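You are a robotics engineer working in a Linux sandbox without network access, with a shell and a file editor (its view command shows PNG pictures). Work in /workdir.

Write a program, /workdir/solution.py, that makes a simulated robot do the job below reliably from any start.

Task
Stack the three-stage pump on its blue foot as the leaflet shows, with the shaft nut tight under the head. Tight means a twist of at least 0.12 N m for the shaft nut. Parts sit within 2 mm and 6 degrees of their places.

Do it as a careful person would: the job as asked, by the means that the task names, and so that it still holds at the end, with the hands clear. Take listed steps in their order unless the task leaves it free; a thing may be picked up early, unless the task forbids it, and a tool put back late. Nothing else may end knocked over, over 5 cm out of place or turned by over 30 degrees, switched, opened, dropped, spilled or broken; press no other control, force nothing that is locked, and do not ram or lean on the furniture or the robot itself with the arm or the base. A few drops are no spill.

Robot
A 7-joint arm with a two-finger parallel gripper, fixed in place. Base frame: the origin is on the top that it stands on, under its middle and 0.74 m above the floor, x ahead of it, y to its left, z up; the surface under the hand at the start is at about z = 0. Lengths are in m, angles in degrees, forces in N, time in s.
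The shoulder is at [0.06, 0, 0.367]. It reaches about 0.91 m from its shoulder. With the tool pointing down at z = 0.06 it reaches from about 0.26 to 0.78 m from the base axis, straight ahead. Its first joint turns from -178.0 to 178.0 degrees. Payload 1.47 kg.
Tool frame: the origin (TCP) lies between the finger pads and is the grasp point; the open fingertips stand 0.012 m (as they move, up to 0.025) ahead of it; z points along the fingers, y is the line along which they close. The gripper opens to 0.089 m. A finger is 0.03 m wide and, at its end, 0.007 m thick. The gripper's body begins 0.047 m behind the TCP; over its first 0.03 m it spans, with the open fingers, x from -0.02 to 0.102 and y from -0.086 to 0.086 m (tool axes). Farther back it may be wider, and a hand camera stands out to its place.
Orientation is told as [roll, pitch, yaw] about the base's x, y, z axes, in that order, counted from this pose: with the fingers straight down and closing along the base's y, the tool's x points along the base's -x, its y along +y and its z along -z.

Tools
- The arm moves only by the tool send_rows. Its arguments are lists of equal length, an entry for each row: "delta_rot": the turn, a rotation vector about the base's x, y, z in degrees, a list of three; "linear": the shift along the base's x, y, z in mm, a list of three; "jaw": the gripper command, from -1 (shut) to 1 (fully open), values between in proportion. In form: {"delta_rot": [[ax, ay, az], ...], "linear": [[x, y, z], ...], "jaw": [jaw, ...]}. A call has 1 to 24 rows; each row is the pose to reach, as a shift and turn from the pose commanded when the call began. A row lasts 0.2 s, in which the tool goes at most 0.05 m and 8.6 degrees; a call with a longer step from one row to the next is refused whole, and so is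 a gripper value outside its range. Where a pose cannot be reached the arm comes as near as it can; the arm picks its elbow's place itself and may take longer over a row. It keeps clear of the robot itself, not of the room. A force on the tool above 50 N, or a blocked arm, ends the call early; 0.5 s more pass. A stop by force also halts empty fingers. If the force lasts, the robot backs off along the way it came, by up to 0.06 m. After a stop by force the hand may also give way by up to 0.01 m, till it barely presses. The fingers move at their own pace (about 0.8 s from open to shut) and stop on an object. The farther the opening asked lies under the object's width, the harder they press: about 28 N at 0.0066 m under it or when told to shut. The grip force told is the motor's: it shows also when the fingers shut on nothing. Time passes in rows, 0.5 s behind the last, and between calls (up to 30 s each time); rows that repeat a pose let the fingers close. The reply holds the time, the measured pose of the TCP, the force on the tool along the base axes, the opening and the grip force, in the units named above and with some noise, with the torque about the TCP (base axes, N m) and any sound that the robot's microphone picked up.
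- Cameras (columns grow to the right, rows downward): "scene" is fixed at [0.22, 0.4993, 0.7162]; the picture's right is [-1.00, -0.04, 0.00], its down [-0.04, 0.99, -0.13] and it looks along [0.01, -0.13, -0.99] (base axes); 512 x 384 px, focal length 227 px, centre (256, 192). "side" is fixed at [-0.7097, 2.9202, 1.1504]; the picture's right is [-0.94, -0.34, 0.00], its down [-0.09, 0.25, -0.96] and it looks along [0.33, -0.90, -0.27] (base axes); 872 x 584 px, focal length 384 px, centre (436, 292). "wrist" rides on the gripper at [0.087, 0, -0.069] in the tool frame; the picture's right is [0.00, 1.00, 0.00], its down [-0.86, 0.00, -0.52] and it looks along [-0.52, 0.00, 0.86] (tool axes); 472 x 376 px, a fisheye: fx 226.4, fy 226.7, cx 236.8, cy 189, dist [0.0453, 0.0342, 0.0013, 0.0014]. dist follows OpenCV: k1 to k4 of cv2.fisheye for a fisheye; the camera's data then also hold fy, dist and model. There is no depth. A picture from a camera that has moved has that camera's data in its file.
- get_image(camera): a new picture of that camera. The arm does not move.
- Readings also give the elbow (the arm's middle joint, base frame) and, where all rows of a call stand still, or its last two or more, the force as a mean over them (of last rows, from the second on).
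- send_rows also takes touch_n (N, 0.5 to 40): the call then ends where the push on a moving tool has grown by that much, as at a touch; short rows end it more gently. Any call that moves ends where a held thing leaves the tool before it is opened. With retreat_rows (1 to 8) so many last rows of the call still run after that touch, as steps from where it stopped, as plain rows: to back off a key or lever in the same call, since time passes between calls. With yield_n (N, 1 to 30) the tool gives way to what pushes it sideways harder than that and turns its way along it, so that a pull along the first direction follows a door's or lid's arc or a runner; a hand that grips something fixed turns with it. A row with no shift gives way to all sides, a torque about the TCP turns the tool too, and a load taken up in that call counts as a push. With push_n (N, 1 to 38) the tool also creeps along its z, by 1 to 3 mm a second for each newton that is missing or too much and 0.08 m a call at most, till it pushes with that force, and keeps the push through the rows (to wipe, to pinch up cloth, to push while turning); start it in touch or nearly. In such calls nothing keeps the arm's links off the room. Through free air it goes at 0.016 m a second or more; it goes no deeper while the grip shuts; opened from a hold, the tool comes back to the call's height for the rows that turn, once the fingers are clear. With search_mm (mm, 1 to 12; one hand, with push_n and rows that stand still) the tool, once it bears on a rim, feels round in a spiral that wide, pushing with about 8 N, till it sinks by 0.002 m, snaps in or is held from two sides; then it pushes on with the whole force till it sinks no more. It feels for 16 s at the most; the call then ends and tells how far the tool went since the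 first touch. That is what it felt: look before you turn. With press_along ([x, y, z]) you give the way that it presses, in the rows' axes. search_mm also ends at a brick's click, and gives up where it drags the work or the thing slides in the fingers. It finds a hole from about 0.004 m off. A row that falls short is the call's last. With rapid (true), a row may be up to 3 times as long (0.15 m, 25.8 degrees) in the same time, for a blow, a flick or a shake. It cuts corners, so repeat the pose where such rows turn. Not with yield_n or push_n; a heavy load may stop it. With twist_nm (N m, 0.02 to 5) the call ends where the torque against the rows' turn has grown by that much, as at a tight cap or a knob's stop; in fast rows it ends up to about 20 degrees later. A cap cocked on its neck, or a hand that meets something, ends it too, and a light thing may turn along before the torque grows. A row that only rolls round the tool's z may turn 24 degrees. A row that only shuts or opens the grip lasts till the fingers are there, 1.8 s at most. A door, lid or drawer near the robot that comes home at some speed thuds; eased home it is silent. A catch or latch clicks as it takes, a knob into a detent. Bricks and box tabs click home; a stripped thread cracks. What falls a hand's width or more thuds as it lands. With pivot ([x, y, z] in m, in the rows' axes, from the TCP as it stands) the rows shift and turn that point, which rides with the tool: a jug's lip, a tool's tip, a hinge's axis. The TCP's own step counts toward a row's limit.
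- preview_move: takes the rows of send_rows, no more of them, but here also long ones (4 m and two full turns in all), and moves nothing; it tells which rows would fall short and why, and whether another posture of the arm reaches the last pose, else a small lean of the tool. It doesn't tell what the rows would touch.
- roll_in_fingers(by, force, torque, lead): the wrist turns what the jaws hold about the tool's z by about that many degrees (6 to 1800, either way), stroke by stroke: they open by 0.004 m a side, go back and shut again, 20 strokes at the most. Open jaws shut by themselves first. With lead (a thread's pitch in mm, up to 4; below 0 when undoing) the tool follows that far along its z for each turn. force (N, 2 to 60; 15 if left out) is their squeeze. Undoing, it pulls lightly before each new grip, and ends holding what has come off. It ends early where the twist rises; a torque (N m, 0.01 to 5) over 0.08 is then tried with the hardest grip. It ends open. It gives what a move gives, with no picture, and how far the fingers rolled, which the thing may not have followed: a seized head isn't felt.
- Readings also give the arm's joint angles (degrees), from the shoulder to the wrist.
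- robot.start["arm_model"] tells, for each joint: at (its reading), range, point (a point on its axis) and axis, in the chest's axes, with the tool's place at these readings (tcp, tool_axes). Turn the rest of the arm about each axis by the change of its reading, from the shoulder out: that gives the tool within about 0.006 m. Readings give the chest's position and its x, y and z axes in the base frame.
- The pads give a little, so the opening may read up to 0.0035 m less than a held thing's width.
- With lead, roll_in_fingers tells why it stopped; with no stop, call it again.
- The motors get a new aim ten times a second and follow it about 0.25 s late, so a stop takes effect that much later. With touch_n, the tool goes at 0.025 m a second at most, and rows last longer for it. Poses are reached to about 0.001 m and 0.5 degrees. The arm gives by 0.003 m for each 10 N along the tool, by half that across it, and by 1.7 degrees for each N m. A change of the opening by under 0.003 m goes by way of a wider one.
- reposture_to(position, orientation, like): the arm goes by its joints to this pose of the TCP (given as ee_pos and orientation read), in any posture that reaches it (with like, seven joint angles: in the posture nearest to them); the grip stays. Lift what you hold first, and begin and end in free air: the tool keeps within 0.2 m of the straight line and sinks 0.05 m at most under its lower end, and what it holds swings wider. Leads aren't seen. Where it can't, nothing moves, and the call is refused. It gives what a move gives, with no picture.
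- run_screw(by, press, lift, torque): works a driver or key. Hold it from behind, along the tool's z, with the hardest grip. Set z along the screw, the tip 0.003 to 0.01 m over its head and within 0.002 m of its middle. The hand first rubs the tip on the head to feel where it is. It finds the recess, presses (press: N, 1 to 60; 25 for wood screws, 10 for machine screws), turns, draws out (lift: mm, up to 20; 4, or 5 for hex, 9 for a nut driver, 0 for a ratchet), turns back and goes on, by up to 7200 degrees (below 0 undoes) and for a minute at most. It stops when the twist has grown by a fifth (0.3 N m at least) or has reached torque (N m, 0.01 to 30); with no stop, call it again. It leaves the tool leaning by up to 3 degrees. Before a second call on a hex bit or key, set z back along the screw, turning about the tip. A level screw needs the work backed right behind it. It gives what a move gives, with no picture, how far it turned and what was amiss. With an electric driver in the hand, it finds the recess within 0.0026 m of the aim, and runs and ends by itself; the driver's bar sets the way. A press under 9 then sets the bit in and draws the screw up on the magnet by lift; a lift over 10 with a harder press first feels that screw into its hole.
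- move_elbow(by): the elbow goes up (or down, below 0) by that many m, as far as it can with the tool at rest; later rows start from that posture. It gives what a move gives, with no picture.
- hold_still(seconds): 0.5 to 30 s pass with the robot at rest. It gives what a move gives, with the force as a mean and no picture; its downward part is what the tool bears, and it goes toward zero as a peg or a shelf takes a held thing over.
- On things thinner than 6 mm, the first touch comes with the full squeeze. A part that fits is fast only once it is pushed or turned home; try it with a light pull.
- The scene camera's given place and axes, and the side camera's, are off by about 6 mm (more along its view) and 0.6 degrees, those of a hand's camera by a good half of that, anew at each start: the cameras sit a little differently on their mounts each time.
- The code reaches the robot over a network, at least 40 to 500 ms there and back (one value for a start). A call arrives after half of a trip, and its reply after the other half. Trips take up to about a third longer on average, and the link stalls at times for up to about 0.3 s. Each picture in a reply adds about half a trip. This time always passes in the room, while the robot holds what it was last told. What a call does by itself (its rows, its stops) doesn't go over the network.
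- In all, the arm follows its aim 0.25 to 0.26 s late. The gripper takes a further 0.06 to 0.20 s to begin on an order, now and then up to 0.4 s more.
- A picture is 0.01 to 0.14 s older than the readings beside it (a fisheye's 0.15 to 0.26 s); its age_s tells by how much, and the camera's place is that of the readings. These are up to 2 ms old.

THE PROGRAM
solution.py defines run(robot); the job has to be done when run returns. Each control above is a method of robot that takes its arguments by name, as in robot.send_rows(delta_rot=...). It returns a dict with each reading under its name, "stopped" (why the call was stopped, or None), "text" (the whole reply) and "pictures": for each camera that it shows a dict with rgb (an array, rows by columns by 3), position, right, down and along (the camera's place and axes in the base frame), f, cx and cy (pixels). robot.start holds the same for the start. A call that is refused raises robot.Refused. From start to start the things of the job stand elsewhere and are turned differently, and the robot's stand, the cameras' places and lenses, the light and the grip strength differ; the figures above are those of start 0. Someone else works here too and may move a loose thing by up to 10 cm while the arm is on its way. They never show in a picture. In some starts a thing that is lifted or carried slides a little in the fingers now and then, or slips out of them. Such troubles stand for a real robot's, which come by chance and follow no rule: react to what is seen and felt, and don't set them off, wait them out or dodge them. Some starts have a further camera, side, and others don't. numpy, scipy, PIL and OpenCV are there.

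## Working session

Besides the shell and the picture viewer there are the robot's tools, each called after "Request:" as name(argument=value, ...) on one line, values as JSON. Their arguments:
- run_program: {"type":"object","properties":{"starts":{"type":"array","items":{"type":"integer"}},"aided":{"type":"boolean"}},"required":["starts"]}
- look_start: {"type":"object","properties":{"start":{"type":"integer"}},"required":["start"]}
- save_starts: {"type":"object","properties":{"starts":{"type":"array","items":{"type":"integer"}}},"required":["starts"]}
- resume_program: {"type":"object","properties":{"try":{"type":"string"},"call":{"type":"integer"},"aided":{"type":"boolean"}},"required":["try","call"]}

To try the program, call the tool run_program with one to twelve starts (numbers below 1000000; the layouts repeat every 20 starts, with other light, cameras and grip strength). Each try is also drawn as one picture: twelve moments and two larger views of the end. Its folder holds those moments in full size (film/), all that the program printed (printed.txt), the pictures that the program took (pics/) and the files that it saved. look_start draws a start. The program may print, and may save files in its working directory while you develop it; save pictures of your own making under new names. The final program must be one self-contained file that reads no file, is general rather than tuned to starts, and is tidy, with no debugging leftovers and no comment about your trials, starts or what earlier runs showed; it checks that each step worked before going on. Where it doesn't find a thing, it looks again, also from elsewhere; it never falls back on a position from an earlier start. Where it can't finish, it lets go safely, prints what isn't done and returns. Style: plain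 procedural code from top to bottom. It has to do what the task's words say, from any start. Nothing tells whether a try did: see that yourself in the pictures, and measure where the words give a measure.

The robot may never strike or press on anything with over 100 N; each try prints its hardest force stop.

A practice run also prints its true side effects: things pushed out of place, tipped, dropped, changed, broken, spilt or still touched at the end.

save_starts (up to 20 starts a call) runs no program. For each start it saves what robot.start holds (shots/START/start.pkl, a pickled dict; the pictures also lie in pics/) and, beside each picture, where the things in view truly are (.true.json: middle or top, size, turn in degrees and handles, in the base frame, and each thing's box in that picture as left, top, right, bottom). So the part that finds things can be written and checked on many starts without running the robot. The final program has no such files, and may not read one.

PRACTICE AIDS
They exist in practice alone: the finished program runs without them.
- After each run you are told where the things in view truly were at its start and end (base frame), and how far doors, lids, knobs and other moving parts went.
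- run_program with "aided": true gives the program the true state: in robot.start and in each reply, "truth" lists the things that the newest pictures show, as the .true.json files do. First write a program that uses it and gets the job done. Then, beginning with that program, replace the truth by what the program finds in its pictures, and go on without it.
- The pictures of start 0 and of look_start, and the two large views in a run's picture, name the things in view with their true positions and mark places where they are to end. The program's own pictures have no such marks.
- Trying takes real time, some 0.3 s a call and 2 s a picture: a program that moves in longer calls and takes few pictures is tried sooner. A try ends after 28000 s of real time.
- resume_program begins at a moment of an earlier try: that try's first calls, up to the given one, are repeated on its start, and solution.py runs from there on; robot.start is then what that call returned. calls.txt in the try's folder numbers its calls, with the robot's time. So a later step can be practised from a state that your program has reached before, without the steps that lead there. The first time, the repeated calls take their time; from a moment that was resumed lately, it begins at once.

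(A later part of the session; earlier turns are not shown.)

```bash
cd /workdir && ls && wc -l src/*.py && cat dev.py dev_extra.py && wc runs/012_start109/log.txt && cut -c1-200 runs/012_start109/log.txt | head -150
```

```text
__pycache__
ba.py
dev.py
dev_extra.py
devlib.py
lay.py
lib.py
mont.py
pics
prof.py
runs
shots
solution.py
src
start0
sv.py
t_cal.py
t_find.py
t_ring.py
tmp
   25 src/a_head.py
  153 src/b_pose.py
   33 src/c_hand.py
  111 src/d_view.py
  234 src/e_find.py
  130 src/f_room.py
   92 src/g_look.py
  151 src/h_pick.py
  155 src/i_put.py
   35 src/z_run.py
 1119 total
# wraps the program's functions with logging; used only while developing
import glob,pickle,time,sys,numpy as np
src=''.join(open(f).read() for f in sorted(glob.glob('/workdir/src/*.py')))
open('all.py','w').write(src)
G={'__name__':'sol'}; exec(compile(src,'all.py','exec'),G)
LOG=open('log.txt','w')
def log(*a): print(*a,file=LOG,flush=True)
def mm(v): return np.round(np.asarray(v,float)*1000,1).tolist()
NAME={'shaft spacer':'spacer','stage chamber':'chamber','stage impeller':'impeller','pump head':'head','shaft nut':'nut'}
ST=dict(n=0,truth=[],prev=0,job=None,pic=0)
class Proxy:
    def __init__(s,r): s._r=r; s.start=r.start; s.Refused=r.Refused
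    def __getattr__(s,k):
        f=getattr(s._r,k)
        def g(**kw):
            ST['n']+=1; r=f(**kw)
            if k=='get_image': ST['truth']=r.get('truth',[]); ST['pic']=ST['n']
            elif k=='preview_move':
                ST['prev']+=1
                if str(r.get('would fall short')).startswith('row'): log('      pv',r['would fall short'][:130])
            elif k=='send_rows':
                o=[x for x in r if x.startswith('out of') or 'sound' in x or 'heard' in x]
                if r['stopped'] or o: log(f"    #{ST['n']} stop",(r['stopped'] or '')[:110],[(x[:12],str(r[x])[:100]) for x in o],mm(r['ee_pos']),r['contact_force'],r['opening'])
            else: log(f"    #{ST['n']}",k,kw,{x:v for x,v in r.items() if x not in('text','truth','pictures','chest position','chest axes','elbow','joint angles')})
            return r
        return g
def true_near(kind,p):
    c=[t for t in ST['truth'] if NAME.get(t['name'])==kind]
    if not c: return ''
    t=min(c,key=lambda t:np.linalg.norm(np.array(t['centre'])-p)); return f"TRUE {mm(t['centre'])} yaw {t['yaw']} tilt {t['tilt']}"
def wrap(name,fmt):
    if name not in G: return
    f=G[name]
    def g(*a,**k):
        t=time.process_time(); r=f(*a,**k)
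        try: log(f"#{ST['n']} t{a[0].reading['time_s']:.0f} {name} [{time.process_time()-t:.1f}s]",fmt(r,*a,**k))
        except Exception as e: log(name,'logerr',repr(e))
        return r
    G[name]=g
things=lambda j:[(t.kind[:3],*np.round(t.place[:2],3).tolist(),round(float(t.support),1)) for t in j.things]
def heldstr(j,h):
    p,A=G['held_pose'](j,h); c=p+A[:,2]*G['HEIGHT'][h.kind]/2
    return f"off {mm(h.offset)} centre {mm(c)} tiltvec {np.round(np.degrees(A[:2,2]),1).tolist()} flats {np.degrees(np.arctan2(A[1,0],A[0,0]))%60:.1f} w {j.reading['opening']}",c
wrap('survey',lambda r,j:(mm(j.foot),np.round(j.leaflet[0],3).tolist()))
wrap('measure_foot',lambda r,j:(mm(j.foot),round(j.foot_turn,2),np.round(j.mount*[1e3,1e3,1e3,1,1,1],2).tolist(),things(j)))
wrap('look_again',lambda r,j,k:things(j))
wrap('plan_grip',lambda r,j,k:r[0] and (k,mm(r[0][0].place[:2]),'r',round(G['radius'](r[0][0].place),2),'turn',round(G['wrap'](r[0][1]-G['azimuth'](r[0][0].place))),r[0][2:],len(r[1])))
wrap('inspect',lambda r,j,v,t:(r,mm(t.place[:2]),t.flats and round(t.flats%60,1),true_near(t.kind,t.place),j.reading['joint angles']))
wrap('pick',lambda r,j,k:r and heldstr(j,r)[0])
wrap('check_held',lambda r,j,h:(r,heldstr(j,h)[0],true_near(h.kind,heldstr(j,h)[1])))
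wrap('plan_placing',lambda r,j,h,s:r[0] and (round(G['wrap'](r[0]-G['azimuth'](j.foot))),len(r[1])))
wrap('lower',lambda r,j,h,z,**k:(mm(r),'for',mm(z),'xy',mm((G['held_pose'](j,h)[0]-j.foot)[:2]),j.reading['joint angles']))
for n in ('set_down','slide_on','screw_on','back_off','fit_part'): wrap(n,lambda r,*a,**k:(r,[x for x in a[1:] if isinstance(x,(str,float))]))
exec(open('/workdir/dev_extra.py').read())
def run(robot):
    G['run'](Proxy(robot)); print('calls',ST['n'],'previews',ST['prev'])

  249  5207 31935 runs/012_start109/log.txt
#24 t35 survey [4.3s] ([434.6, 333.7, 0.0], [0.069, -0.863, 0.5, 0.448])
#36 t48 measure_foot [5.3s] ([435.2, 330.0, 0.0], np.float64(-0.1), [2.08, 1.07, 5.59, 0.12, 0.44, 0.15], [('imp', 0.445, 0.162, 9.4), ('cha', 0.295, 0.409, 12.0), ('hea', 0.667, 0.267, 8.9), ('imp', 
#37 t48 plan_grip [0.0s] ('spacer', [548.2, 264.1], 'r', np.float64(0.56), 'turn', 0, (40, 0), 12)
#40 t57 inspect [0.1s] (True, [547.9, 263.1], None, 'TRUE [549.0, 264.0, 8.0] yaw -108.0 tilt 0', [-22.3, 48.3, 45.3, 121.6, -142.8, 23.9, 112.1])
#47 t66 pick [0.4s] off [-15.4, 0.0, 28.4] centre [545.7, 262.8, 58.2] tiltvec [0.4, -0.6] flats 59.9 w 0.021
#48 t66 plan_placing [0.0s] (0, 7)
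#50 t68 check_held [0.0s] (True, 'off [-15.1, 0.2, 27.3] centre [435.8, 330.1, 155.2] tiltvec [1.3, 1.3] flats 13.0 w 0.021', 'TRUE [437.0, 331.0, 154.0] yaw -95.0 tilt 0')
    #54 stop stopped in row 23: the force on the tool changed by as much as was asked; the commanded pose now lies on the r [] [429.7, 324.9, 54.1] [-0.7, 0.5, 0.6] 0.021
#54 t76 lower [0.0s] (23.7, 'for', 23.0, 'xy', [0.0, -0.6], [-18.3, 50.9, 49.7, 132.8, -155.3, 33.1, 118.3])
#56 t84 slide_on [0.1s] (True, [0.023, np.float64(41.33337443273903)])
#56 t84 fit_part [0.5s] (None, ['spacer', 0.023])
#57 t84 plan_grip [0.0s] ('chamber', [294.9, 408.7], 'r', np.float64(0.47), 'turn', 0, (40, -1), 8)
#60 t88 inspect [0.2s] (True, [300.7, 405.8], None, 'TRUE [301.0, 407.0, 19.0] yaw 6.0 tilt 0', [-2.5, 42.0, 59.1, 141.2, -142.6, 33.7, 116.0])
    #63 stop stopped in row 9: the force on the tool changed by as much as was asked; the commanded pose now lies on the ro [] [260.0, 421.6, 65.6] [-0.1, -0.6, 2.1] 0.0237
#64 t94 pick [0.6s] None
#65 t94 plan_grip [0.0s] ('chamber', [300.7, 405.8], 'r', np.float64(0.47), 'turn', 0, (40, 1), 5)
#68 t97 inspect [0.2s] (False, [300.7, 405.8], None, 'TRUE [277.0, 471.0, 19.0] yaw 7.0 tilt 0', [-14.5, 42.6, 56.5, 137.8, -149.9, 23.7, 111.1])
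#68 t97 pick [0.5s] None
#69 t97 plan_grip [0.0s] ('chamber', [271.1, 468.9], 'r', np.float64(0.51), 'turn', 0, (40, 1), 5)
#72 t100 inspect [0.2s] (True, [277.2, 470.1], None, 'TRUE [277.0, 471.0, 19.0] yaw 7.0 tilt 0', [-2.5, 46.3, 53.8, 130.3, -144.1, 22.6, 105.5])
#79 t109 pick [0.5s] off [-25.0, -42.8, 40.0] centre [276.1, 469.2, 67.1] tiltvec [0.0, 0.1] flats 60.0 w 0.0073
#80 t109 plan_placing [0.0s] (0, 10)
#82 t112 check_held [0.1s] (True, 'off [-25.0, -41.2, 38.6] centre [435.3, 327.6, 168.2] tiltvec [0.7, -0.9] flats 35.4 w 0.0073', 'TRUE [436.0, 329.0, 169.0] yaw -17.0 tilt 1')
    #86 stop stopped in row 24: the force on the tool changed by as much as was asked; the commanded pose now lies on the r [] [457.4, 295.3, 73.5] [-1.8, -1.1, -1.0] 0.0073
#86 t120 lower [0.0s] (27.0, 'for', 28.0, 'xy', [0.1, -0.6], [-23.1, 46.9, 49.9, 131.5, -151.7, 26.0, 113.0])
#88 t126 slide_on [0.1s] (True, [0.028, np.float64(41.33337443273903)])
#88 t126 fit_part [1.7s] (None, ['chamber', 0.028])
#89 t126 plan_grip [0.0s] ('impeller', [445.2, 161.8], 'r', np.float64(0.42), 'turn', 0, (40, 0), 7)
#92 t129 inspect [0.1s] (True, [444.8, 158.7], np.float64(27.5), 'TRUE [446.0, 160.0, 8.0] yaw -33.0 tilt 0', [-45.8, 37.6, 55.0, 148.1, -158.4, 31.8, 127.5])
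#98 t137 pick [0.4s] off [-18.0, 0.0, 33.0] centre [444.9, 158.4, 59.4] tiltvec [-0.5, 0.1] flats 27.5 w 0.0217
#99 t137 plan_placing [0.0s] (-16, 9)
#101 t140 check_held [0.0s] (True, 'off [-18.5, 0.3, 33.3] centre [434.3, 331.1, 153.0] tiltvec [-0.6, -0.8] flats 30.0 w 0.0217', 'TRUE [435.0, 333.0, 153.0] yaw -30.0 tilt 0')
    #103 stop stopped in row 7: the force on the tool changed by as much as was asked; the commanded pose now lies on the ro [] [428.9, 327.2, 152.3] [-1.0, -0.2, 0.4] 0.0217
#103 t143 lower [0.0s] (114.8, 'for', 39.0, 'xy', [-0.1, -0.3], [-21.6, 30.0, 61.9, 138.2, -120.3, 31.8, 115.4])
#105 t145 check_held [0.1s] (True, 'off [-19.7, 0.8, 33.4] centre [435.6, 328.7, 152.7] tiltvec [2.2, 0.7] flats 30.1 w 0.0217', 'TRUE [437.0, 330.0, 154.0] yaw -30.0 tilt 5')
    #108 stop stopped in row 7: the force on the tool changed by as much as was asked; the commanded pose now lies on the ro [] [428.0, 327.5, 151.8] [0.3, -0.2, 1.2] 0.0217
#108 t149 lower [0.0s] (113.7, 'for', 39.0, 'xy', [-0.1, -0.5], [-21.3, 30.0, 62.3, 139.2, -123.8, 34.3, 119.3])
#110 t150 check_held [0.0s] (True, 'off [-20.0, 1.2, 33.1] centre [436.0, 329.3, 154.2] tiltvec [0.9, 1.0] flats 29.7 w 0.0217', 'TRUE [437.0, 331.0, 156.0] yaw -30.0 tilt 5')
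    #114 stop stopped in row 7: the force on the tool changed by as much as was asked; the commanded pose now lies on the ro [] [427.4, 327.2, 151.6] [0.1, -0.2, 0.0] 0.0217
#114 t155 lower [0.0s] (113.8, 'for', 39.0, 'xy', [-0.2, -0.7], [-21.6, 30.3, 62.8, 139.8, -126.6, 35.4, 121.9])
#115 t157 slide_on [0.2s] (False, [0.039, np.float64(24.98639194150858)])
    #118 stop stopped in row 16: the force on the tool changed by as much as was asked; the commanded pose now lies on the r [] [479.5, 173.1, 36.4] [-1.0, -1.0, 0.4] 0.0217
#118 t163 lower [0.0s] (-1.5, 'for', 0.0, 'xy', [52.2, -157.1], [-29.9, 47.5, 47.5, 141.2, -148.0, 50.2, 135.4])
#120 t167 set_down [0.1s] (None, [])
#121 t167 plan_grip [0.0s] ('impeller', [486.5, 172.3], 'r', np.float64(0.46), 'turn', 0, (40, 0), 3)
#124 t170 inspect [0.1s] (True, [488.1, 172.9], np.float64(11.6), 'TRUE [489.0, 174.0, 8.0] yaw -48.0 tilt 0', [-39.2, 39.7, 50.7, 139.9, -154.5, 28.5, 124.9])
#130 t178 pick [0.4s] off [-18.1, 0.0, 33.0] centre [488.4, 171.5, 59.0] tiltvec [0.2, -0.1] flats 12.0 w 0.0217
#131 t178 plan_placing [0.0s] (-1, 8)
#133 t181 check_held [0.0s] (True, 'off [-18.1, 0.9, 32.5] centre [434.6, 330.2, 152.9] tiltvec [0.5, -0.7] flats 29.9 w 0.0217', 'TRUE [435.0, 332.0, 153.0] yaw -30.0 tilt 0')
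    #137 stop stopped in row 7: the force on the tool changed by as much as was asked; the commanded pose now lies on the ro [] [429.2, 326.2, 151.5] [0.3, 0.3, -0.2] 0.0217
#137 t185 lower [0.0s] (114.9, 'for', 39.0, 'xy', [0.3, -0.7], [-20.9, 28.9, 55.7, 135.6, -134.3, 18.9, 113.3])
#139 t187 check_held [0.0s] (True, 'off [-19.6, 1.0, 32.1] centre [434.5, 328.8, 153.1] tiltvec [2.0, 1.6] flats 29.8 w 0.0217', 'TRUE [435.0, 331.0, 154.0] yaw -30.0 tilt 5')
    #142 stop stopped in row 4: the force on the tool changed by as much as was asked; the commanded pose now lies on the ro [] [428.8, 326.4, 165.2] [0.4, -1.7, -1.6] 0.0217
#142 t190 lower [0.0s] (128.3, 'for', 39.0, 'xy', [0.3, -0.1], [-25.4, 27.9, 60.6, 137.2, -139.1, 20.1, 118.1])
#144 t191 check_held [0.1s] (True, 'off [-19.5, 0.8, 32.3] centre [434.4, 330.8, 155.0] tiltvec [0.9, 0.1] flats 29.8 w 0.0217', 'TRUE [435.0, 333.0, 156.0] yaw -30.0 tilt 4')
    #148 stop stopped in row 4: the force on the tool changed by as much as was asked; the commanded pose now lies on the ro [] [428.5, 326.2, 164.9] [-1.2, -1.2, -1.7] 0.0217
#148 t195 lower [0.0s] (128.0, 'for', 39.0, 'xy', [0.6, 0.3], [-26.5, 28.6, 61.8, 137.8, -140.7, 21.6, 118.9])
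#149 t197 slide_on [0.2s] (False, [0.039, np.float64(40.03106839647064)])
    #152 stop stopped in row 16: the force on the tool changed by as much as was asked; the commanded pose now lies on the r [] [478.5, 170.4, 36.4] [0.8, 0.4, 0.3] 0.0217
#152 t203 lower [0.0s] (-0.5, 'for', 0.0, 'xy', [51.5, -158.2], [-37.4, 49.5, 47.2, 140.2, -163.6, 40.2, 126.5])
#154 t207 set_down [0.1s] (None, [])
#155 t207 plan_grip [0.0s] ('impeller', [486.5, 172.3], 'r', np.float64(0.46), 'turn', 0, (40, 0), 1)
#158 t210 inspect [0.1s] (True, [486.9, 172.3], np.float64(10.9), 'TRUE [488.0, 174.0, 8.0] yaw -48.0 tilt 0', [-40.0, 40.6, 51.6, 140.1, -153.2, 29.8, 123.0])
#165 t219 pick [0.4s] off [-18.9, 0.0, 34.0] centre [486.3, 173.8, 56.4] tiltvec [0.1, 0.1] flats 10.3 w 0.0215
#166 t219 plan_placing [0.0s] (0, 8)
    #167 stop stopped in row 6: the held thing left the tool; the commanded pose is now the measured one [('heard', 'thud')] [474.1, 195.1, 185.3] [-0.7, -0.1, -0.6] 0.0
#188 t246 look_again [3.0s] [('hea', 0.672, 0.268, 35.9), ('imp', 0.569, 0.297, 5.0), ('imp', 0.65, 0.505, 14.0), ('imp', 0.756, 0.401, 15.0), ('cha', 0.718, -0.141, 1.0), ('spa', 0.557, 0.363, 23.0),
#189 t246 plan_grip [0.0s] ('impeller', [569.1, 297.0], 'r', np.float64(0.59), 'turn', 0, (40, 0), 34)
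#193 t258 inspect [0.1s] (True, [565.1, 295.0], np.float64(9.9), 'TRUE [566.0, 296.0, 8.0] yaw 130.0 tilt 0', [-29.7, 63.1, 56.9, 117.9, -133.9, 32.9, 89.9])
#199 t266 pick [0.5s] off [-18.1, 0.0, 33.1] centre [565.0, 296.6, 58.4] tiltvec [0.0, 0.1] flats 10.4 w 0.0221
#200 t266 plan_placing [0.0s] (9, 7)
#202 t268 check_held [0.0s] (True, 'off [-18.4, 0.8, 33.3] centre [436.0, 327.1, 154.1] tiltvec [-0.4, -0.8] flats 29.5 w 0.0221', 'TRUE [437.0, 329.0, 155.0] yaw 150.0 tilt 0')
    #204 stop stopped in row 7: the force on the tool changed by as much as was asked; the commanded pose now lies on the ro [] [430.4, 325.3, 152.0] [-1.3, -3.9, 2.1] 0.0221
#204 t271 lower [0.0s] (114.6, 'for', 39.0, 'xy', [0.5, -0.2], [-39.1, 48.7, 68.7, 137.1, -128.0, 24.2, 80.8])
#206 t273 check_held [0.0s] (True, 'off [-19.6, 0.7, 32.7] centre [434.6, 329.9, 153.5] tiltvec [2.5, 3.1] flats 30.0 w 0.0221', 'TRUE [435.0, 332.0, 154.0] yaw 150.0 tilt 5')
    #210 stop stopped in row 8: the force on the tool changed by as much as was asked; the commanded pose now lies on the ro [] [429.3, 323.9, 151.0] [-0.1, -0.2, -0.8] 0.0221
#210 t278 lower [0.0s] (113.8, 'for', 39.0, 'xy', [0.4, -0.4], [-41.9, 53.1, 70.1, 138.8, -138.6, 27.1, 86.9])
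#212 t280 check_held [0.1s] (True, 'off [-20.9, 0.6, 32.0] centre [434.3, 329.5, 153.4] tiltvec [1.8, 1.8] flats 29.5 w 0.0221', 'TRUE [435.0, 331.0, 155.0] yaw 150.0 tilt 5')
    #214 stop stopped in row 8: the force on the tool changed by as much as was asked; the commanded pose now lies on the ro [] [428.6, 323.0, 150.5] [-0.4, 0.0, 0.7] 0.0221
#214 t282 lower [0.0s] (113.3, 'for', 39.0, 'xy', [-0.2, -1.0], [-43.8, 56.4, 70.7, 139.8, -144.0, 28.8, 88.0])
#215 t284 slide_on [0.2s] (False, [0.039, np.float64(50.062728982759616)])
    #218 stop stopped in row 16: the force on the tool changed by as much as was asked; the commanded pose now lies on the r [] [477.9, 169.9, 35.4] [-0.1, 0.2, 0.6] 0.0221
#218 t291 lower [0.0s] (-1.8, 'for', 0.0, 'xy', [50.7, -156.2], [-60.7, 72.7, 55.1, 139.0, -168.4, 36.1, 93.0])
#220 t295 set_down [0.1s] (None, [])
#221 t295 plan_grip [0.0s] ('impeller', [486.5, 172.3], 'r', np.float64(0.46), 'turn', 0, (40, 0), 2)
#224 t298 inspect [0.1s] (True, [486.5, 174.1], np.float64(12.4), 'TRUE [487.0, 175.0, 8.0] yaw 132.0 tilt 0', [-59.6, 62.7, 63.6, 143.8, -147.2, 41.9, 94.8])
#230 t306 pick [0.4s] off [-19.0, 0.0, 33.5] centre [485.1, 172.9, 56.4] tiltvec [-0.4, 0.6] flats 12.2 w 0.0214
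#231 t306 plan_placing [0.0s] (-2, 8)
#233 t308 check_held [0.1s] (True, 'off [-19.9, 0.7, 33.6] centre [436.7, 328.7, 153.1] tiltvec [-0.7, -0.6] flats 29.7 w 0.0214', 'TRUE [437.0, 330.0, 154.0] yaw 150.0 tilt 0')
    #235 stop stopped in row 7: the force on the tool changed by as much as was asked; the commanded pose now lies on the ro [] [430.1, 326.7, 153.5] [0.7, -1.7, -0.9] 0.0214
#235 t311 lower [0.0s] (114.8, 'for', 39.0, 'xy', [-0.2, 0.0], [-41.1, 55.2, 75.0, 140.4, -126.4, 39.0, 86.5])
#237 t313 check_held [0.0s] (True, 'off [-20.5, 0.7, 33.0] centre [434.5, 330.2, 153.6] tiltvec [2.4, 1.5] flats 29.7 w 0.0214', 'TRUE [435.0, 332.0, 154.0] yaw 149.0 tilt 5')
    #241 stop stopped in row 8: the force on the tool changed by as much as was asked; the commanded pose now lies on the ro [] [429.1, 325.9, 152.6] [-0.6, -1.6, 0.5] 0.0214
#241 t317 lower [0.0s] (114.4, 'for', 39.0, 'xy', [0.0, -0.2], [-41.9, 56.5, 74.9, 141.9, -133.2, 40.8, 90.7])
#243 t319 check_held [0.0s] (True, 'off [-21.1, 1.2, 33.1] centre [434.9, 329.5, 152.4] tiltvec [2.0, 1.5] flats 29.6 w 0.0214', 'TRUE [435.0, 331.0, 154.0] yaw 149.0 tilt 6')
    #246 stop stopped in row 8: the force on the tool changed by as much as was asked; the commanded pose now lies on the ro [] [428.3, 325.1, 151.9] [0.0, -0.3, 0.2] 0.0214
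#246 t323 lower [0.0s] (113.6, 'for', 39.0, 'xy', [0.4, -0.5], [-42.9, 58.0, 74.6, 142.9, -138.5, 41.5, 93.1])
#247 t325 slide_on [0.2s] (False, [0.039, np.float64(39.74557191630519)])
    #250 stop stopped in row 16: the force on the tool changed by as much as was asked; the commanded pose now lies on the r [] [477.7, 171.3, 36.9] [0.5, -0.9, 1.0] 0.0214
#250 t331 lower [0.0s] (-1.4, 'for', 0.0, 'xy', [50.7, -156.8], [-56.7, 70.1, 56.7, 142.8, -162.6, 48.5, 102.5])
#252 t336 set_down [0.1s] (None, [])
#253 t336 plan_grip [0.0s] ('impeller', [486.5, 172.3], 'r', np.float64(0.46), 'turn', 0, (40, 0), 1)
#256 t338 inspect [0.1s] (True, [485.9, 173.5], np.float64(9.7), 'TRUE [487.0, 175.0, 8.0] yaw 130.0 tilt 0', [-59.2, 61.8, 63.5, 143.8, -146.8, 41.5, 95.3])
#262 t346 pick [0.5s] off [-18.9, 0.0, 33.0] centre [484.8, 173.1, 58.7] tiltvec [-0.3, 0.0] flats 9.2 w 0.0216
#263 t346 plan_placing [0.0s] (1, 8)
#265 t348 check_held [0.0s] (True, 'off [-19.2, 0.8, 32.9] centre [433.8, 330.1, 152.8] tiltvec [0.1, -0.8] flats 30.0 w 0.0216', 'TRUE [434.0, 332.0, 153.0] yaw 150.0 tilt 0')
    #269 stop stopped in row 7: the force on the tool changed by as much as was asked; the commanded pose now lies on the ro [] [430.2, 326.1, 152.6] [-2.8, -0.5, 1.0] 0.0216
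#269 t353 lower [0.0s] (115.0, 'for', 39.0, 'xy', [0.1, -0.7], [-40.9, 53.8, 73.7, 139.7, -126.4, 35.6, 84.0])
#271 t354 check_held [0.1s] (True, 'off [-20.2, 1.1, 32.6] centre [435.8, 328.8, 153.4] tiltvec [2.4, 3.0] flats 29.9 w 0.0216', 'TRUE [437.0, 330.0, 154.0] yaw 150.0 tilt 5')
    #275 stop stopped in row 8: the force on the tool changed by as much as was asked; the commanded pose now lies on the ro [] [428.8, 325.2, 152.0] [-0.3, -0.4, 0.0] 0.0216
#275 t359 lower [0.0s] (114.4, 'for', 39.0, 'xy', [-0.1, -0.6], [-42.6, 56.5, 73.8, 141.3, -135.2, 37.2, 89.1])
#277 t361 check_held [0.0s] (True, 'off [-21.3, 1.2, 32.7] centre [433.7, 329.3, 152.6] tiltvec [1.8, 2.0] flats 29.7 w 0.0216', 'TRUE [434.0, 331.0, 154.0] yaw 150.0 tilt 6')
    #281 stop stopped in row 7: the force on the tool changed by as much as was asked; the commanded pose now lies on the ro [] [428.4, 324.7, 151.4] [-0.4, -2.6, -0.5] 0.0216
#281 t366 lower [0.0s] (113.3, 'for', 39.0, 'xy', [0.1, -0.6], [-43.6, 58.4, 73.7, 142.4, -140.2, 38.6, 91.7])
#282 t368 slide_on [0.2s] (False, [0.039, np.float64(42.5131819417604)])
    #285 stop stopped in row 1: the held thing left the tool; the commanded pose is now the measured one [] [476.6, 170.1, 88.9] [-0.4, 0.1, -0.2] 0.0002
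#285 t371 lower [0.0s] (50.8, 'for', 0.0, 'xy', [49.5, -157.4], [-62.8, 63.8, 64.2, 146.6, -156.4, 42.9, 98.9])
#287 t375 set_down [0.1s] (None, [])
#288 t375 plan_grip [0.0s] ('impeller', [486.5, 172.3], 'r', np.float64(0.46), 'turn', 0, (40, 0), 2)
#291 t377 inspect [0.1s] (True, [485.8, 172.3], np.float64(50.7), 'TRUE [487.0, 174.0, 8.0] yaw 112.0 tilt 0', [-59.1, 62.5, 63.5, 143.7, -147.2, 41.7, 95.2])
#298 t386 pick [0.4s] off [-18.2, 0.0, 32.9] centre [484.9, 172.9, 57.4] tiltvec [0.1, 0.6] flats 51.2 w 0.0215
#299 t386 plan_placing [0.0s] (20, 9)
#301 t388 check_held [0.0s] (True, 'off [-18.7, 0.7, 32.6] centre [435.9, 329.4, 155.6] tiltvec [-0.1, -0.7] flats 29.8 w 0.0215', 'TRUE [436.0, 332.0, 156.0] yaw 151.0 tilt 0')
    #305 stop stopped in row 7: the force on the tool changed by as much as was asked; the commanded pose now lies on the ro [] [431.7, 324.1, 151.7] [0.1, 0.4, 0.6] 0.0215
#305 t393 lower [0.0s] (114.8, 'for', 39.0, 'xy', [0.4, -0.5], [-42.2, 54.8, 67.1, 135.1, -122.2, 17.8, 59.9])
#307 t395 check_held [0.0s] (True, 'off [-19.4, 0.5, 32.7] centre [434.9, 329.8, 153.6] tiltvec [2.4, 1.7] flats 29.7 w 0.0215', 'TRUE [435.0, 332.0, 155.0] yaw 151.0 tilt 5')
    #311 stop stopped in row 8: the force on the tool changed by as much as was asked; the commanded pose now lies on the ro [] [430.4, 323.6, 151.2] [0.0, -0.7, 0.7] 0.0215
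#311 t400 lower [0.0s] (114.0, 'for', 39.0, 'xy', [0.1, -0.3], [-43.9, 57.7, 68.3, 135.9, -129.8, 19.7, 64.1])
#313 t401 check_held [0.0s] (True, 'off [-20.4, 0.5, 32.1] centre [434.8, 329.4, 154.1] tiltvec [0.5, 1.5] flats 29.7 w 0.0215', 'TRUE [435.0, 331.0, 155.0] yaw 151.0 tilt 5')
    #317 stop stopped in row 8: the force on the tool changed by as much as was asked; the commanded pose now lies on the ro [] [430.0, 323.0, 150.9] [-0.4, -0.2, 0.1] 0.0215
#317 t406 lower [0.0s] (113.6, 'for', 39.0, 'xy', [-0.4, -1.0], [-45.3, 60.3, 68.8, 136.4, -132.9, 20.6, 64.6])
#318 t408 slide_on [0.2s] (False, [0.039, np.float64(60.96363659719888)])
    #321 stop stopped in row 16: the force on the tool changed by as much as was asked; the commanded pose now lies on the r [] [481.3, 167.6, 35.6] [-0.1, -0.4, 0.7] 0.0215
#321 t414 lower [0.0s] (-1.6, 'for', 0.0, 'xy', [52.6, -157.8], [-65.2, 78.3, 55.4, 134.0, -157.3, 25.0, 67.6])
#323 t419 set_down [0.1s] (None, [])
#324 t419 plan_grip [0.0s] ('impeller', [486.5, 172.3], 'r', np.float64(0.46), 'turn', 0, (40, 0), 3)
#327 t421 inspect [0.1s] (True, [488.0, 172.9], np.float64(12.5), 'TRUE [489.0, 174.0, 8.0] yaw 133.0 tilt 0', [-66.2, 74.4, 66.1, 145.5, -146.3, 48.7, 82.7])
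#334 t430 pick [0.5s] off [-18.4, 0.0, 33.0] centre [488.0, 173.6, 59.3] tiltvec [0.1, -0.0] flats 12.1 w 0.0212
#335 t430 plan_placing [0.0s] (-2, 8)
#337 t432 check_held [0.0s] (True, 'off [-18.7, 0.9, 32.6] centre [434.9, 328.0, 152.0] tiltvec [-0.0, -0.1] flats 30.0 w 0.0212', 'TRUE [436.0, 330.0, 152.0] yaw 150.0 tilt 0')
    #341 stop stopped in row 7: the force on the tool changed by as much as was asked; the commanded pose now lies on the ro [] [429.5, 326.2, 152.9] [-0.2, -1.0, 0.2] 0.0212
#341 t437 lower [0.0s] (115.9, 'for', 39.0, 'xy', [0.0, -0.4], [-45.2, 68.9, 78.7, 142.5, -128.6, 50.0, 78.3])
#343 t438 check_held [0.1s] (True, 'off [-20.2, 0.5, 32.5] centre [434.9, 329.8, 153.2] tiltvec [3.2, 1.7] flats 29.9 w 0.0212', 'TRUE [436.0, 331.0, 154.0] yaw 150.0 tilt 5')
    #346 stop stopped in row 8: the force on the tool changed by as much as was asked; the commanded pose now lies on the ro [] [428.2, 325.7, 151.3] [0.4, 0.6, 0.9] 0.0212
#346 t442 lower [0.0s] (113.9, 'for', 39.0, 'xy', [-0.2, -0.2], [-45.8, 69.3, 77.6, 144.2, -135.8, 50.7, 82.5])
#348 t444 check_held [0.0s] (True, 'off [-20.7, 0.6, 32.2] centre [435.4, 329.6, 154.3] tiltvec [1.9, 1.9] flats 29.8 w 0.0212', 'TRUE [436.0, 331.0, 156.0] yaw 149.0 tilt 5')
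    #352 stop stopped in row 8: the force on the tool changed by as much as was asked; the commanded pose now lies on the ro [] [427.2, 324.7, 150.7] [0.3, 0.3, 0.0] 0.0212
#352 t449 lower [0.0s] (113.5, 'for', 39.0, 'xy', [-0.0, -0.7], [-46.5, 70.1, 76.6, 145.5, -141.5, 51.2, 85.5])
#353 t451 slide_on [0.2s] (False, [0.039, np.float64(39.563174757184505)])
    #355 stop stopped in row 7: the held thing left the tool; the commanded pose is now the measured one [('heard', 'thud')] [472.9, 199.6, 201.3] [-0.9, 0.3, -0.2] 0.0
```

```bash
cd /workdir && cat src/a_head.py src/b_pose.py src/c_hand.py src/d_view.py
```

```text
"""Stacks the three-stage pump on its foot: (spacer, chamber, impeller) x 3, shaft nut, head.

Parts are gripped with the hand leaning, so that the shaft passes beside the hand and the hand
camera looks down the part's bore. Lengths are in m and angles in degrees throughout.
"""
from types import SimpleNamespace

import cv2
import numpy as np
from scipy.ndimage import maximum_filter
from scipy.optimize import least_squares, minimize
from scipy.spatial.transform import Rotation

UP = np.array([0.0, 0.0, 1.0])
FINGERS_DOWN = np.diag([-1.0, 1.0, -1.0])
SHOULDER = np.array([0.06, 0.0, 0.0])
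FULL_OPENING = 0.0889
# Arcs to look from: (radius, lean, azimuths).
SWEEPS = [(0.45, 22, np.arange(-68, 105, 28)), (0.58, 36, np.arange(-75, 110, 20)), (0.38, 4, np.arange(-80, 115, 24))]


class GiveUp(Exception):
    """The job cannot go on."""


# ---------------------------------------------------------------- poses
# A pose is (position, axes). Paths are laid out in polar form about the shoulder:
# [azimuth, radius, height, turn, lean, roll], turn being the heading counted from straight outward.

def wrap(angle, period=360.0):
    return (angle + period / 2) % period - period / 2


def heading(angle):
    angle = np.radians(angle)
    return np.stack([np.cos(angle), np.sin(angle), 0 * angle], -1)


def azimuth(point):
    return np.degrees(np.arctan2(point[1] - SHOULDER[1], point[0] - SHOULDER[0]))


def radius(point):
    return np.hypot(point[0] - SHOULDER[0], point[1] - SHOULDER[1])


def apart(a, b):
    return np.hypot(a[0] - b[0], a[1] - b[1])


def at_height(point, z):
    return np.array([point[0], point[1], z])


def rotation(vector):
    return Rotation.from_rotvec(vector, degrees=True).as_matrix()


def rotation_vector(matrix):
    return Rotation.from_matrix(matrix).as_rotvec(degrees=True)


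def tool_axes(orientation):
    return Rotation.from_euler("xyz", orientation, degrees=True).as_matrix() @ FINGERS_DOWN


def orientation_of(axes):
    return Rotation.from_matrix(axes @ FINGERS_DOWN).as_euler("xyz", degrees=True)


def leaning(direction, lean):
    """Tool axes with the fingers pointing down and towards direction, the camera on top."""
    return tool_axes([0.0, lean, direction + 180.0])


def to_polar(position, axes):
    roll, lean, yaw = orientation_of(axes)
    az = azimuth(position)
    return np.array([az, radius(position), position[2], wrap(yaw - 180.0 - az), lean, roll])


def from_polar(polar):
    az, r, z, turn, lean, roll = np.moveaxis(np.asarray(polar, float), -1, 0)
    position = SHOULDER + heading(az) * r[..., None] + UP * z[..., None]
    return position, tool_axes(np.stack([roll, lean, az + turn + 180.0], -1))


def through(corners, step=0.035):
    """The polar poses along straight polar legs, one for each row of motion."""
    path = []
    for a, b in zip(corners[:-1], corners[1:]):
        d = b - a
        length = np.linalg.norm([np.radians(d[0]) * max(a[1], b[1]), d[1], d[2]])
        turn = np.linalg.norm([d[0] + d[3], d[4], d[5]])
        count = int(np.ceil(max(length / step, turn / 7.5)))
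        path += [a + d * (i + 1) / count for i in range(count)]
    return np.array(path or [corners[-1]])


# ---------------------------------------------------------------- commands to the arm

def pose(job):
    return np.array(job.reading["ee_pos"]), tool_axes(job.reading["orientation"])


def polar_pose(job):
    polar = to_polar(*pose(job))
    wrist = job.reading["joint angles"][6]
    if abs(polar[3]) > 150 and polar[3] * wrist > 0:
        polar[3] -= np.sign(polar[3]) * 360
    return polar


def fell_short(reading):
    return any(key.startswith("out of reach") for key in reading)


def rows(job, shifts, turns):
    return dict(linear=(np.asarray(shifts) * 1000).tolist(), delta_rot=np.asarray(turns, float).tolist(),
                jaw=[job.jaw] * len(shifts))


def send(job, shifts, turns, **options):
    """Runs the rows; tells whether they ran to their end."""
    job.reading = job.robot.send_rows(**rows(job, shifts, turns), **options)
    return not job.reading["stopped"] and not fell_short(job.reading)


def shift(job, by, turn=(0.0, 0.0, 0.0), step=0.02, rest=0, **options):
    """A short straight move, counted from the pose last commanded."""
    count = int(np.clip(np.ceil(max(np.linalg.norm(by) / step, np.linalg.norm(turn) / 6)), 1, 24 - rest))
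    share = np.minimum(np.arange(1, count + rest + 1) / count, 1.0)[:, None]
    return send(job, share * by, share * turn, **options)


def follow(job, path):
    """Moves along a path; tells whether the hand got to its end."""
    for piece in np.array_split(path, int(np.ceil(len(path) / 24))):
        position, axes = pose(job)
        positions, all_axes = from_polar(piece)
        if not send(job, positions - position, rotation_vector(all_axes @ axes.T)):
            return False
    return True


def settle(job, position, axes, rounds=3):
    """Closes in on a nearby pose, averaging out the arm's scatter."""
    for n in range(rounds):
        now, now_axes = pose(job)
        off, turn = position - now, rotation_vector(axes @ now_axes.T)
        if np.linalg.norm(off) < 0.0005 and np.linalg.norm(turn) < 0.5:
            break
        gain = 1.0 if np.linalg.norm(off) > 0.003 else 1.0 / (n + 1) ** 0.7
        if not shift(job, off * gain, turn * gain):
            return False
    return True


def jaw_for(width):
    return float(np.clip(2 * width / FULL_OPENING - 1, -1, 1))


def set_opening(job, width):
    job.jaw = jaw_for(width)
    shift(job, np.zeros(3), rest=2)


def previewed(job, path):
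    """Asks the robot whether it can follow a path from where it is."""
    position, axes = pose(job)
    positions, all_axes = from_polar(path[np.unique(np.linspace(len(path) - 1, 0, 24).round().astype(int))])
    try:
        reply = job.robot.preview_move(**rows(job, positions - position, rotation_vector(all_axes @ axes.T)))
    except job.robot.Refused:
        return False
    return not str(reply.get("would fall short")).startswith("row")


# ---------------------------------------------------------------- the shape of the hand

def tip_ahead(opening):
    """How far the fingertips stand ahead of the TCP."""
    return np.sqrt(0.055 ** 2 - (opening / 2 - 0.009) ** 2) - 0.03004


def finger_balls(opening):
    """The fingers and their links as balls [x, y, z, radius] in tool axes."""
    tip, pad = tip_ahead(opening), opening / 2
    balls = [(x, pad + 0.0035, tip - back, 0.004) for x in (-0.011, 0, 0.011) for back in (0.004, 0.011)]
    balls += [(x, pad + 0.007, tip - back, 0.0075) for x in (-0.008, 0.008) for back in (0.02, 0.03, 0.04)]
    balls += [(0, pad + 0.018, tip - 0.052, 0.017), (0, pad * 0.8 + 0.036, -0.052, 0.015),
              (0, pad * 0.4 + 0.038, -0.07, 0.015)]
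    balls = np.array(balls)
    return np.vstack([balls, balls * [1, -1, 1, 1]])


def hand_balls(opening):
    body = [(0, y, -0.067, 0.022) for y in (-0.03, -0.01, 0.01, 0.03)]
    body += [(0, y, z, r) for y in (-0.022, 0.022) for z, r in ((-0.095, 0.031), (-0.125, 0.036))]
    wrist = [(0, 0, z, 0.046) for z in (-0.155, -0.19, -0.225, -0.26)]
    plug = [(-0.042, 0, z, 0.024) for z in (-0.096, -0.115)]
    camera = [(0.093, 0, -0.08, 0.023), (0.072, 0, -0.098, 0.014), (0.052, 0, -0.113, 0.014)]
    return np.vstack([finger_balls(opening), body, wrist, plug, camera])


def placed(balls, position, axes):
    """Balls given in tool axes, in the base frame; the pose may be a stack of poses."""
    centres = np.asarray(position)[..., None, :] + balls[:, :3] @ np.swapaxes(axes, -1, -2)
    return np.concatenate([centres, np.broadcast_to(balls[:, 3:], centres.shape[:-1] + (1,))], -1).reshape(-1, 4)


# ---------------------------------------------------------------- pictures

def take_view(job):
    return make_view(job, job.robot.get_image(camera="wrist")["pictures"]["wrist"])


def make_view(job, picture):
    """A hand camera picture with its place, its colours and the pixels that the hand leaves free."""
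    rgb = picture["rgb"].astype(np.float32)
    log = np.log(rgb + 4)
    tone = cv2.GaussianBlur(np.sqrt(rgb + 10), (0, 0), 0.6)
    view = SimpleNamespace(
        lens=picture, told=(np.array(picture["position"]), np.array([picture[k] for k in ("right", "down", "along")])),
        tool=pose(job), opening=job.reading["opening"], materials=None,
        slopes=[cv2.Sobel(tone, -1, 1, 0) / 8, cv2.Sobel(tone, -1, 0, 1) / 8],
        colour=np.dstack([log[..., 1] - (log[..., 0] + log[..., 2]) / 2, (log[..., 0] - log[..., 2]) / 2, log[..., 1]]))
    mount_camera(view, job.mount)
    view.free = free_pixels(view, 0.001 if job.mount.any() else 0.006)
    return view


def mount_camera(view, mount):
    """Corrects the camera's told place by its offset on the mount: a shift and a turn in its own axes."""
    position, axes = view.told
    view.position = position + mount[:3] @ axes
    view.axes = rotation(mount[3:]).T @ axes


def project(view, points):
    q = (points - view.position) @ view.axes.T
    off = np.hypot(q[..., 0], q[..., 1]) + 1e-12
    angle = np.arctan2(off, q[..., 2])
    scale = angle * np.polyval([*view.lens["dist"][::-1], 1.0], angle ** 2) / off
    return np.stack([view.lens["cx"] + view.lens["f"] * q[..., 0] * scale,
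                     view.lens["cy"] + view.lens["fy"] * q[..., 1] * scale], -1)


def pixels_at(image, uv):
    flat = uv.astype(np.float32).reshape(-1, uv.shape[-2], 2)
    values = cv2.remap(image, flat[..., 0], flat[..., 1], cv2.INTER_LINEAR)
    return values.reshape(uv.shape[:-1] + image.shape[2:])


def sample(view, image, points):
    """The image's values where the points show, zero outside the picture."""
    return pixels_at(image, project(view, points))


def without_balls(view, mask, balls):
    """The mask with the pixels cleared that these balls hide."""
    mask = mask.copy()
    for ball in balls:
        sight = ball[:3] - view.position
        if sight @ view.axes[2] > 0.2 * np.linalg.norm(sight):
            pixels = 1.1 * view.lens["f"] * ball[3] / np.linalg.norm(sight)
            cv2.circle(mask, project(view, ball[:3]).round().astype(int).tolist(), round(pixels), 0, -1)
    return mask


def free_pixels(view, margin):
    height, width = view.colour.shape[:2]
    free = np.zeros((height, width), np.float32)
    cv2.circle(free, (width // 2, height // 2), int(0.55 * width), 1, -1)
    free[int(0.82 * height):] = free[:2] = free[:, :2] = free[:, -2:] = 0
    return without_balls(view, free, placed(finger_balls(view.opening), *view.tool) + [0, 0, 0, margin])


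def flat_grid(centre, half, pitch):
    steps = np.arange(-round(half / pitch), round(half / pitch) + 1) * pitch
    x, y = np.meshgrid(steps, steps, indexing="ij")
    return np.asarray(centre) + np.stack([x, y, 0 * x], -1)


def bench_colour(views):
    """The commonest colour among the greener pixels within reach."""
    grid = flat_grid(SHOULDER, 0.8, 0.01)
    seen = np.vstack([sample(v, v.colour, grid)[sample(v, v.free, grid) > 0.99] for v in views])
    colour = np.median(seen[seen[:, 0] > np.percentile(seen[:, 0], 75)], 0)
    for _ in range(4):
        colour = np.median(seen[np.linalg.norm(seen[:, :2] - colour[:2], axis=1) < 0.05], 0)
    return colour


def ramp(value, zero, one):
    return np.clip((value - zero) / (one - zero), 0, 1).astype(np.float32)


def materials(job, view):
    """For each pixel, how much it looks like each material, judged against the bench's colour."""
    if view.materials:
        return view.materials
    green, warm, light = np.moveaxis(view.colour - job.bench, -1, 0)
    greenish = ramp(green, -0.06, -0.035) * ramp(abs(warm), 0.09, 0.05)
    around = cv2.GaussianBlur(np.dstack([light * greenish, greenish]).astype(np.float32), (0, 0), 25)
    light = light - around[..., 0] / (around[..., 1] + 0.02)
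    black = ramp(light, -0.3, -0.65)
    bench = greenish * (1 - black) * ramp(light, 0.45, 0.3)
    blue = ramp(warm, -0.1, -0.2)
    brass = np.maximum(ramp(warm, 0.1, 0.2), ramp(light, 0.35, 0.5) * ramp(green, -0.05, -0.03))
    grey = (1 - bench) * (1 - blue) * (1 - brass) * ramp(light, -1.1, -0.7)
    view.materials = dict(bench=bench, black=black * (1 - blue), blue=blue, brass=brass, grey=grey,
                          steel=grey * ramp(light, -0.4, -0.1))
    return view.materials


def band_kernel(inner, outer, pitch):
    distance = np.linalg.norm(flat_grid(np.zeros(3), outer + pitch, pitch), axis=-1)
    band = ramp(distance, inner - pitch / 2, inner + pitch / 2) * ramp(distance, outer + pitch / 2, outer - pitch / 2)
    return band / band.sum()
```

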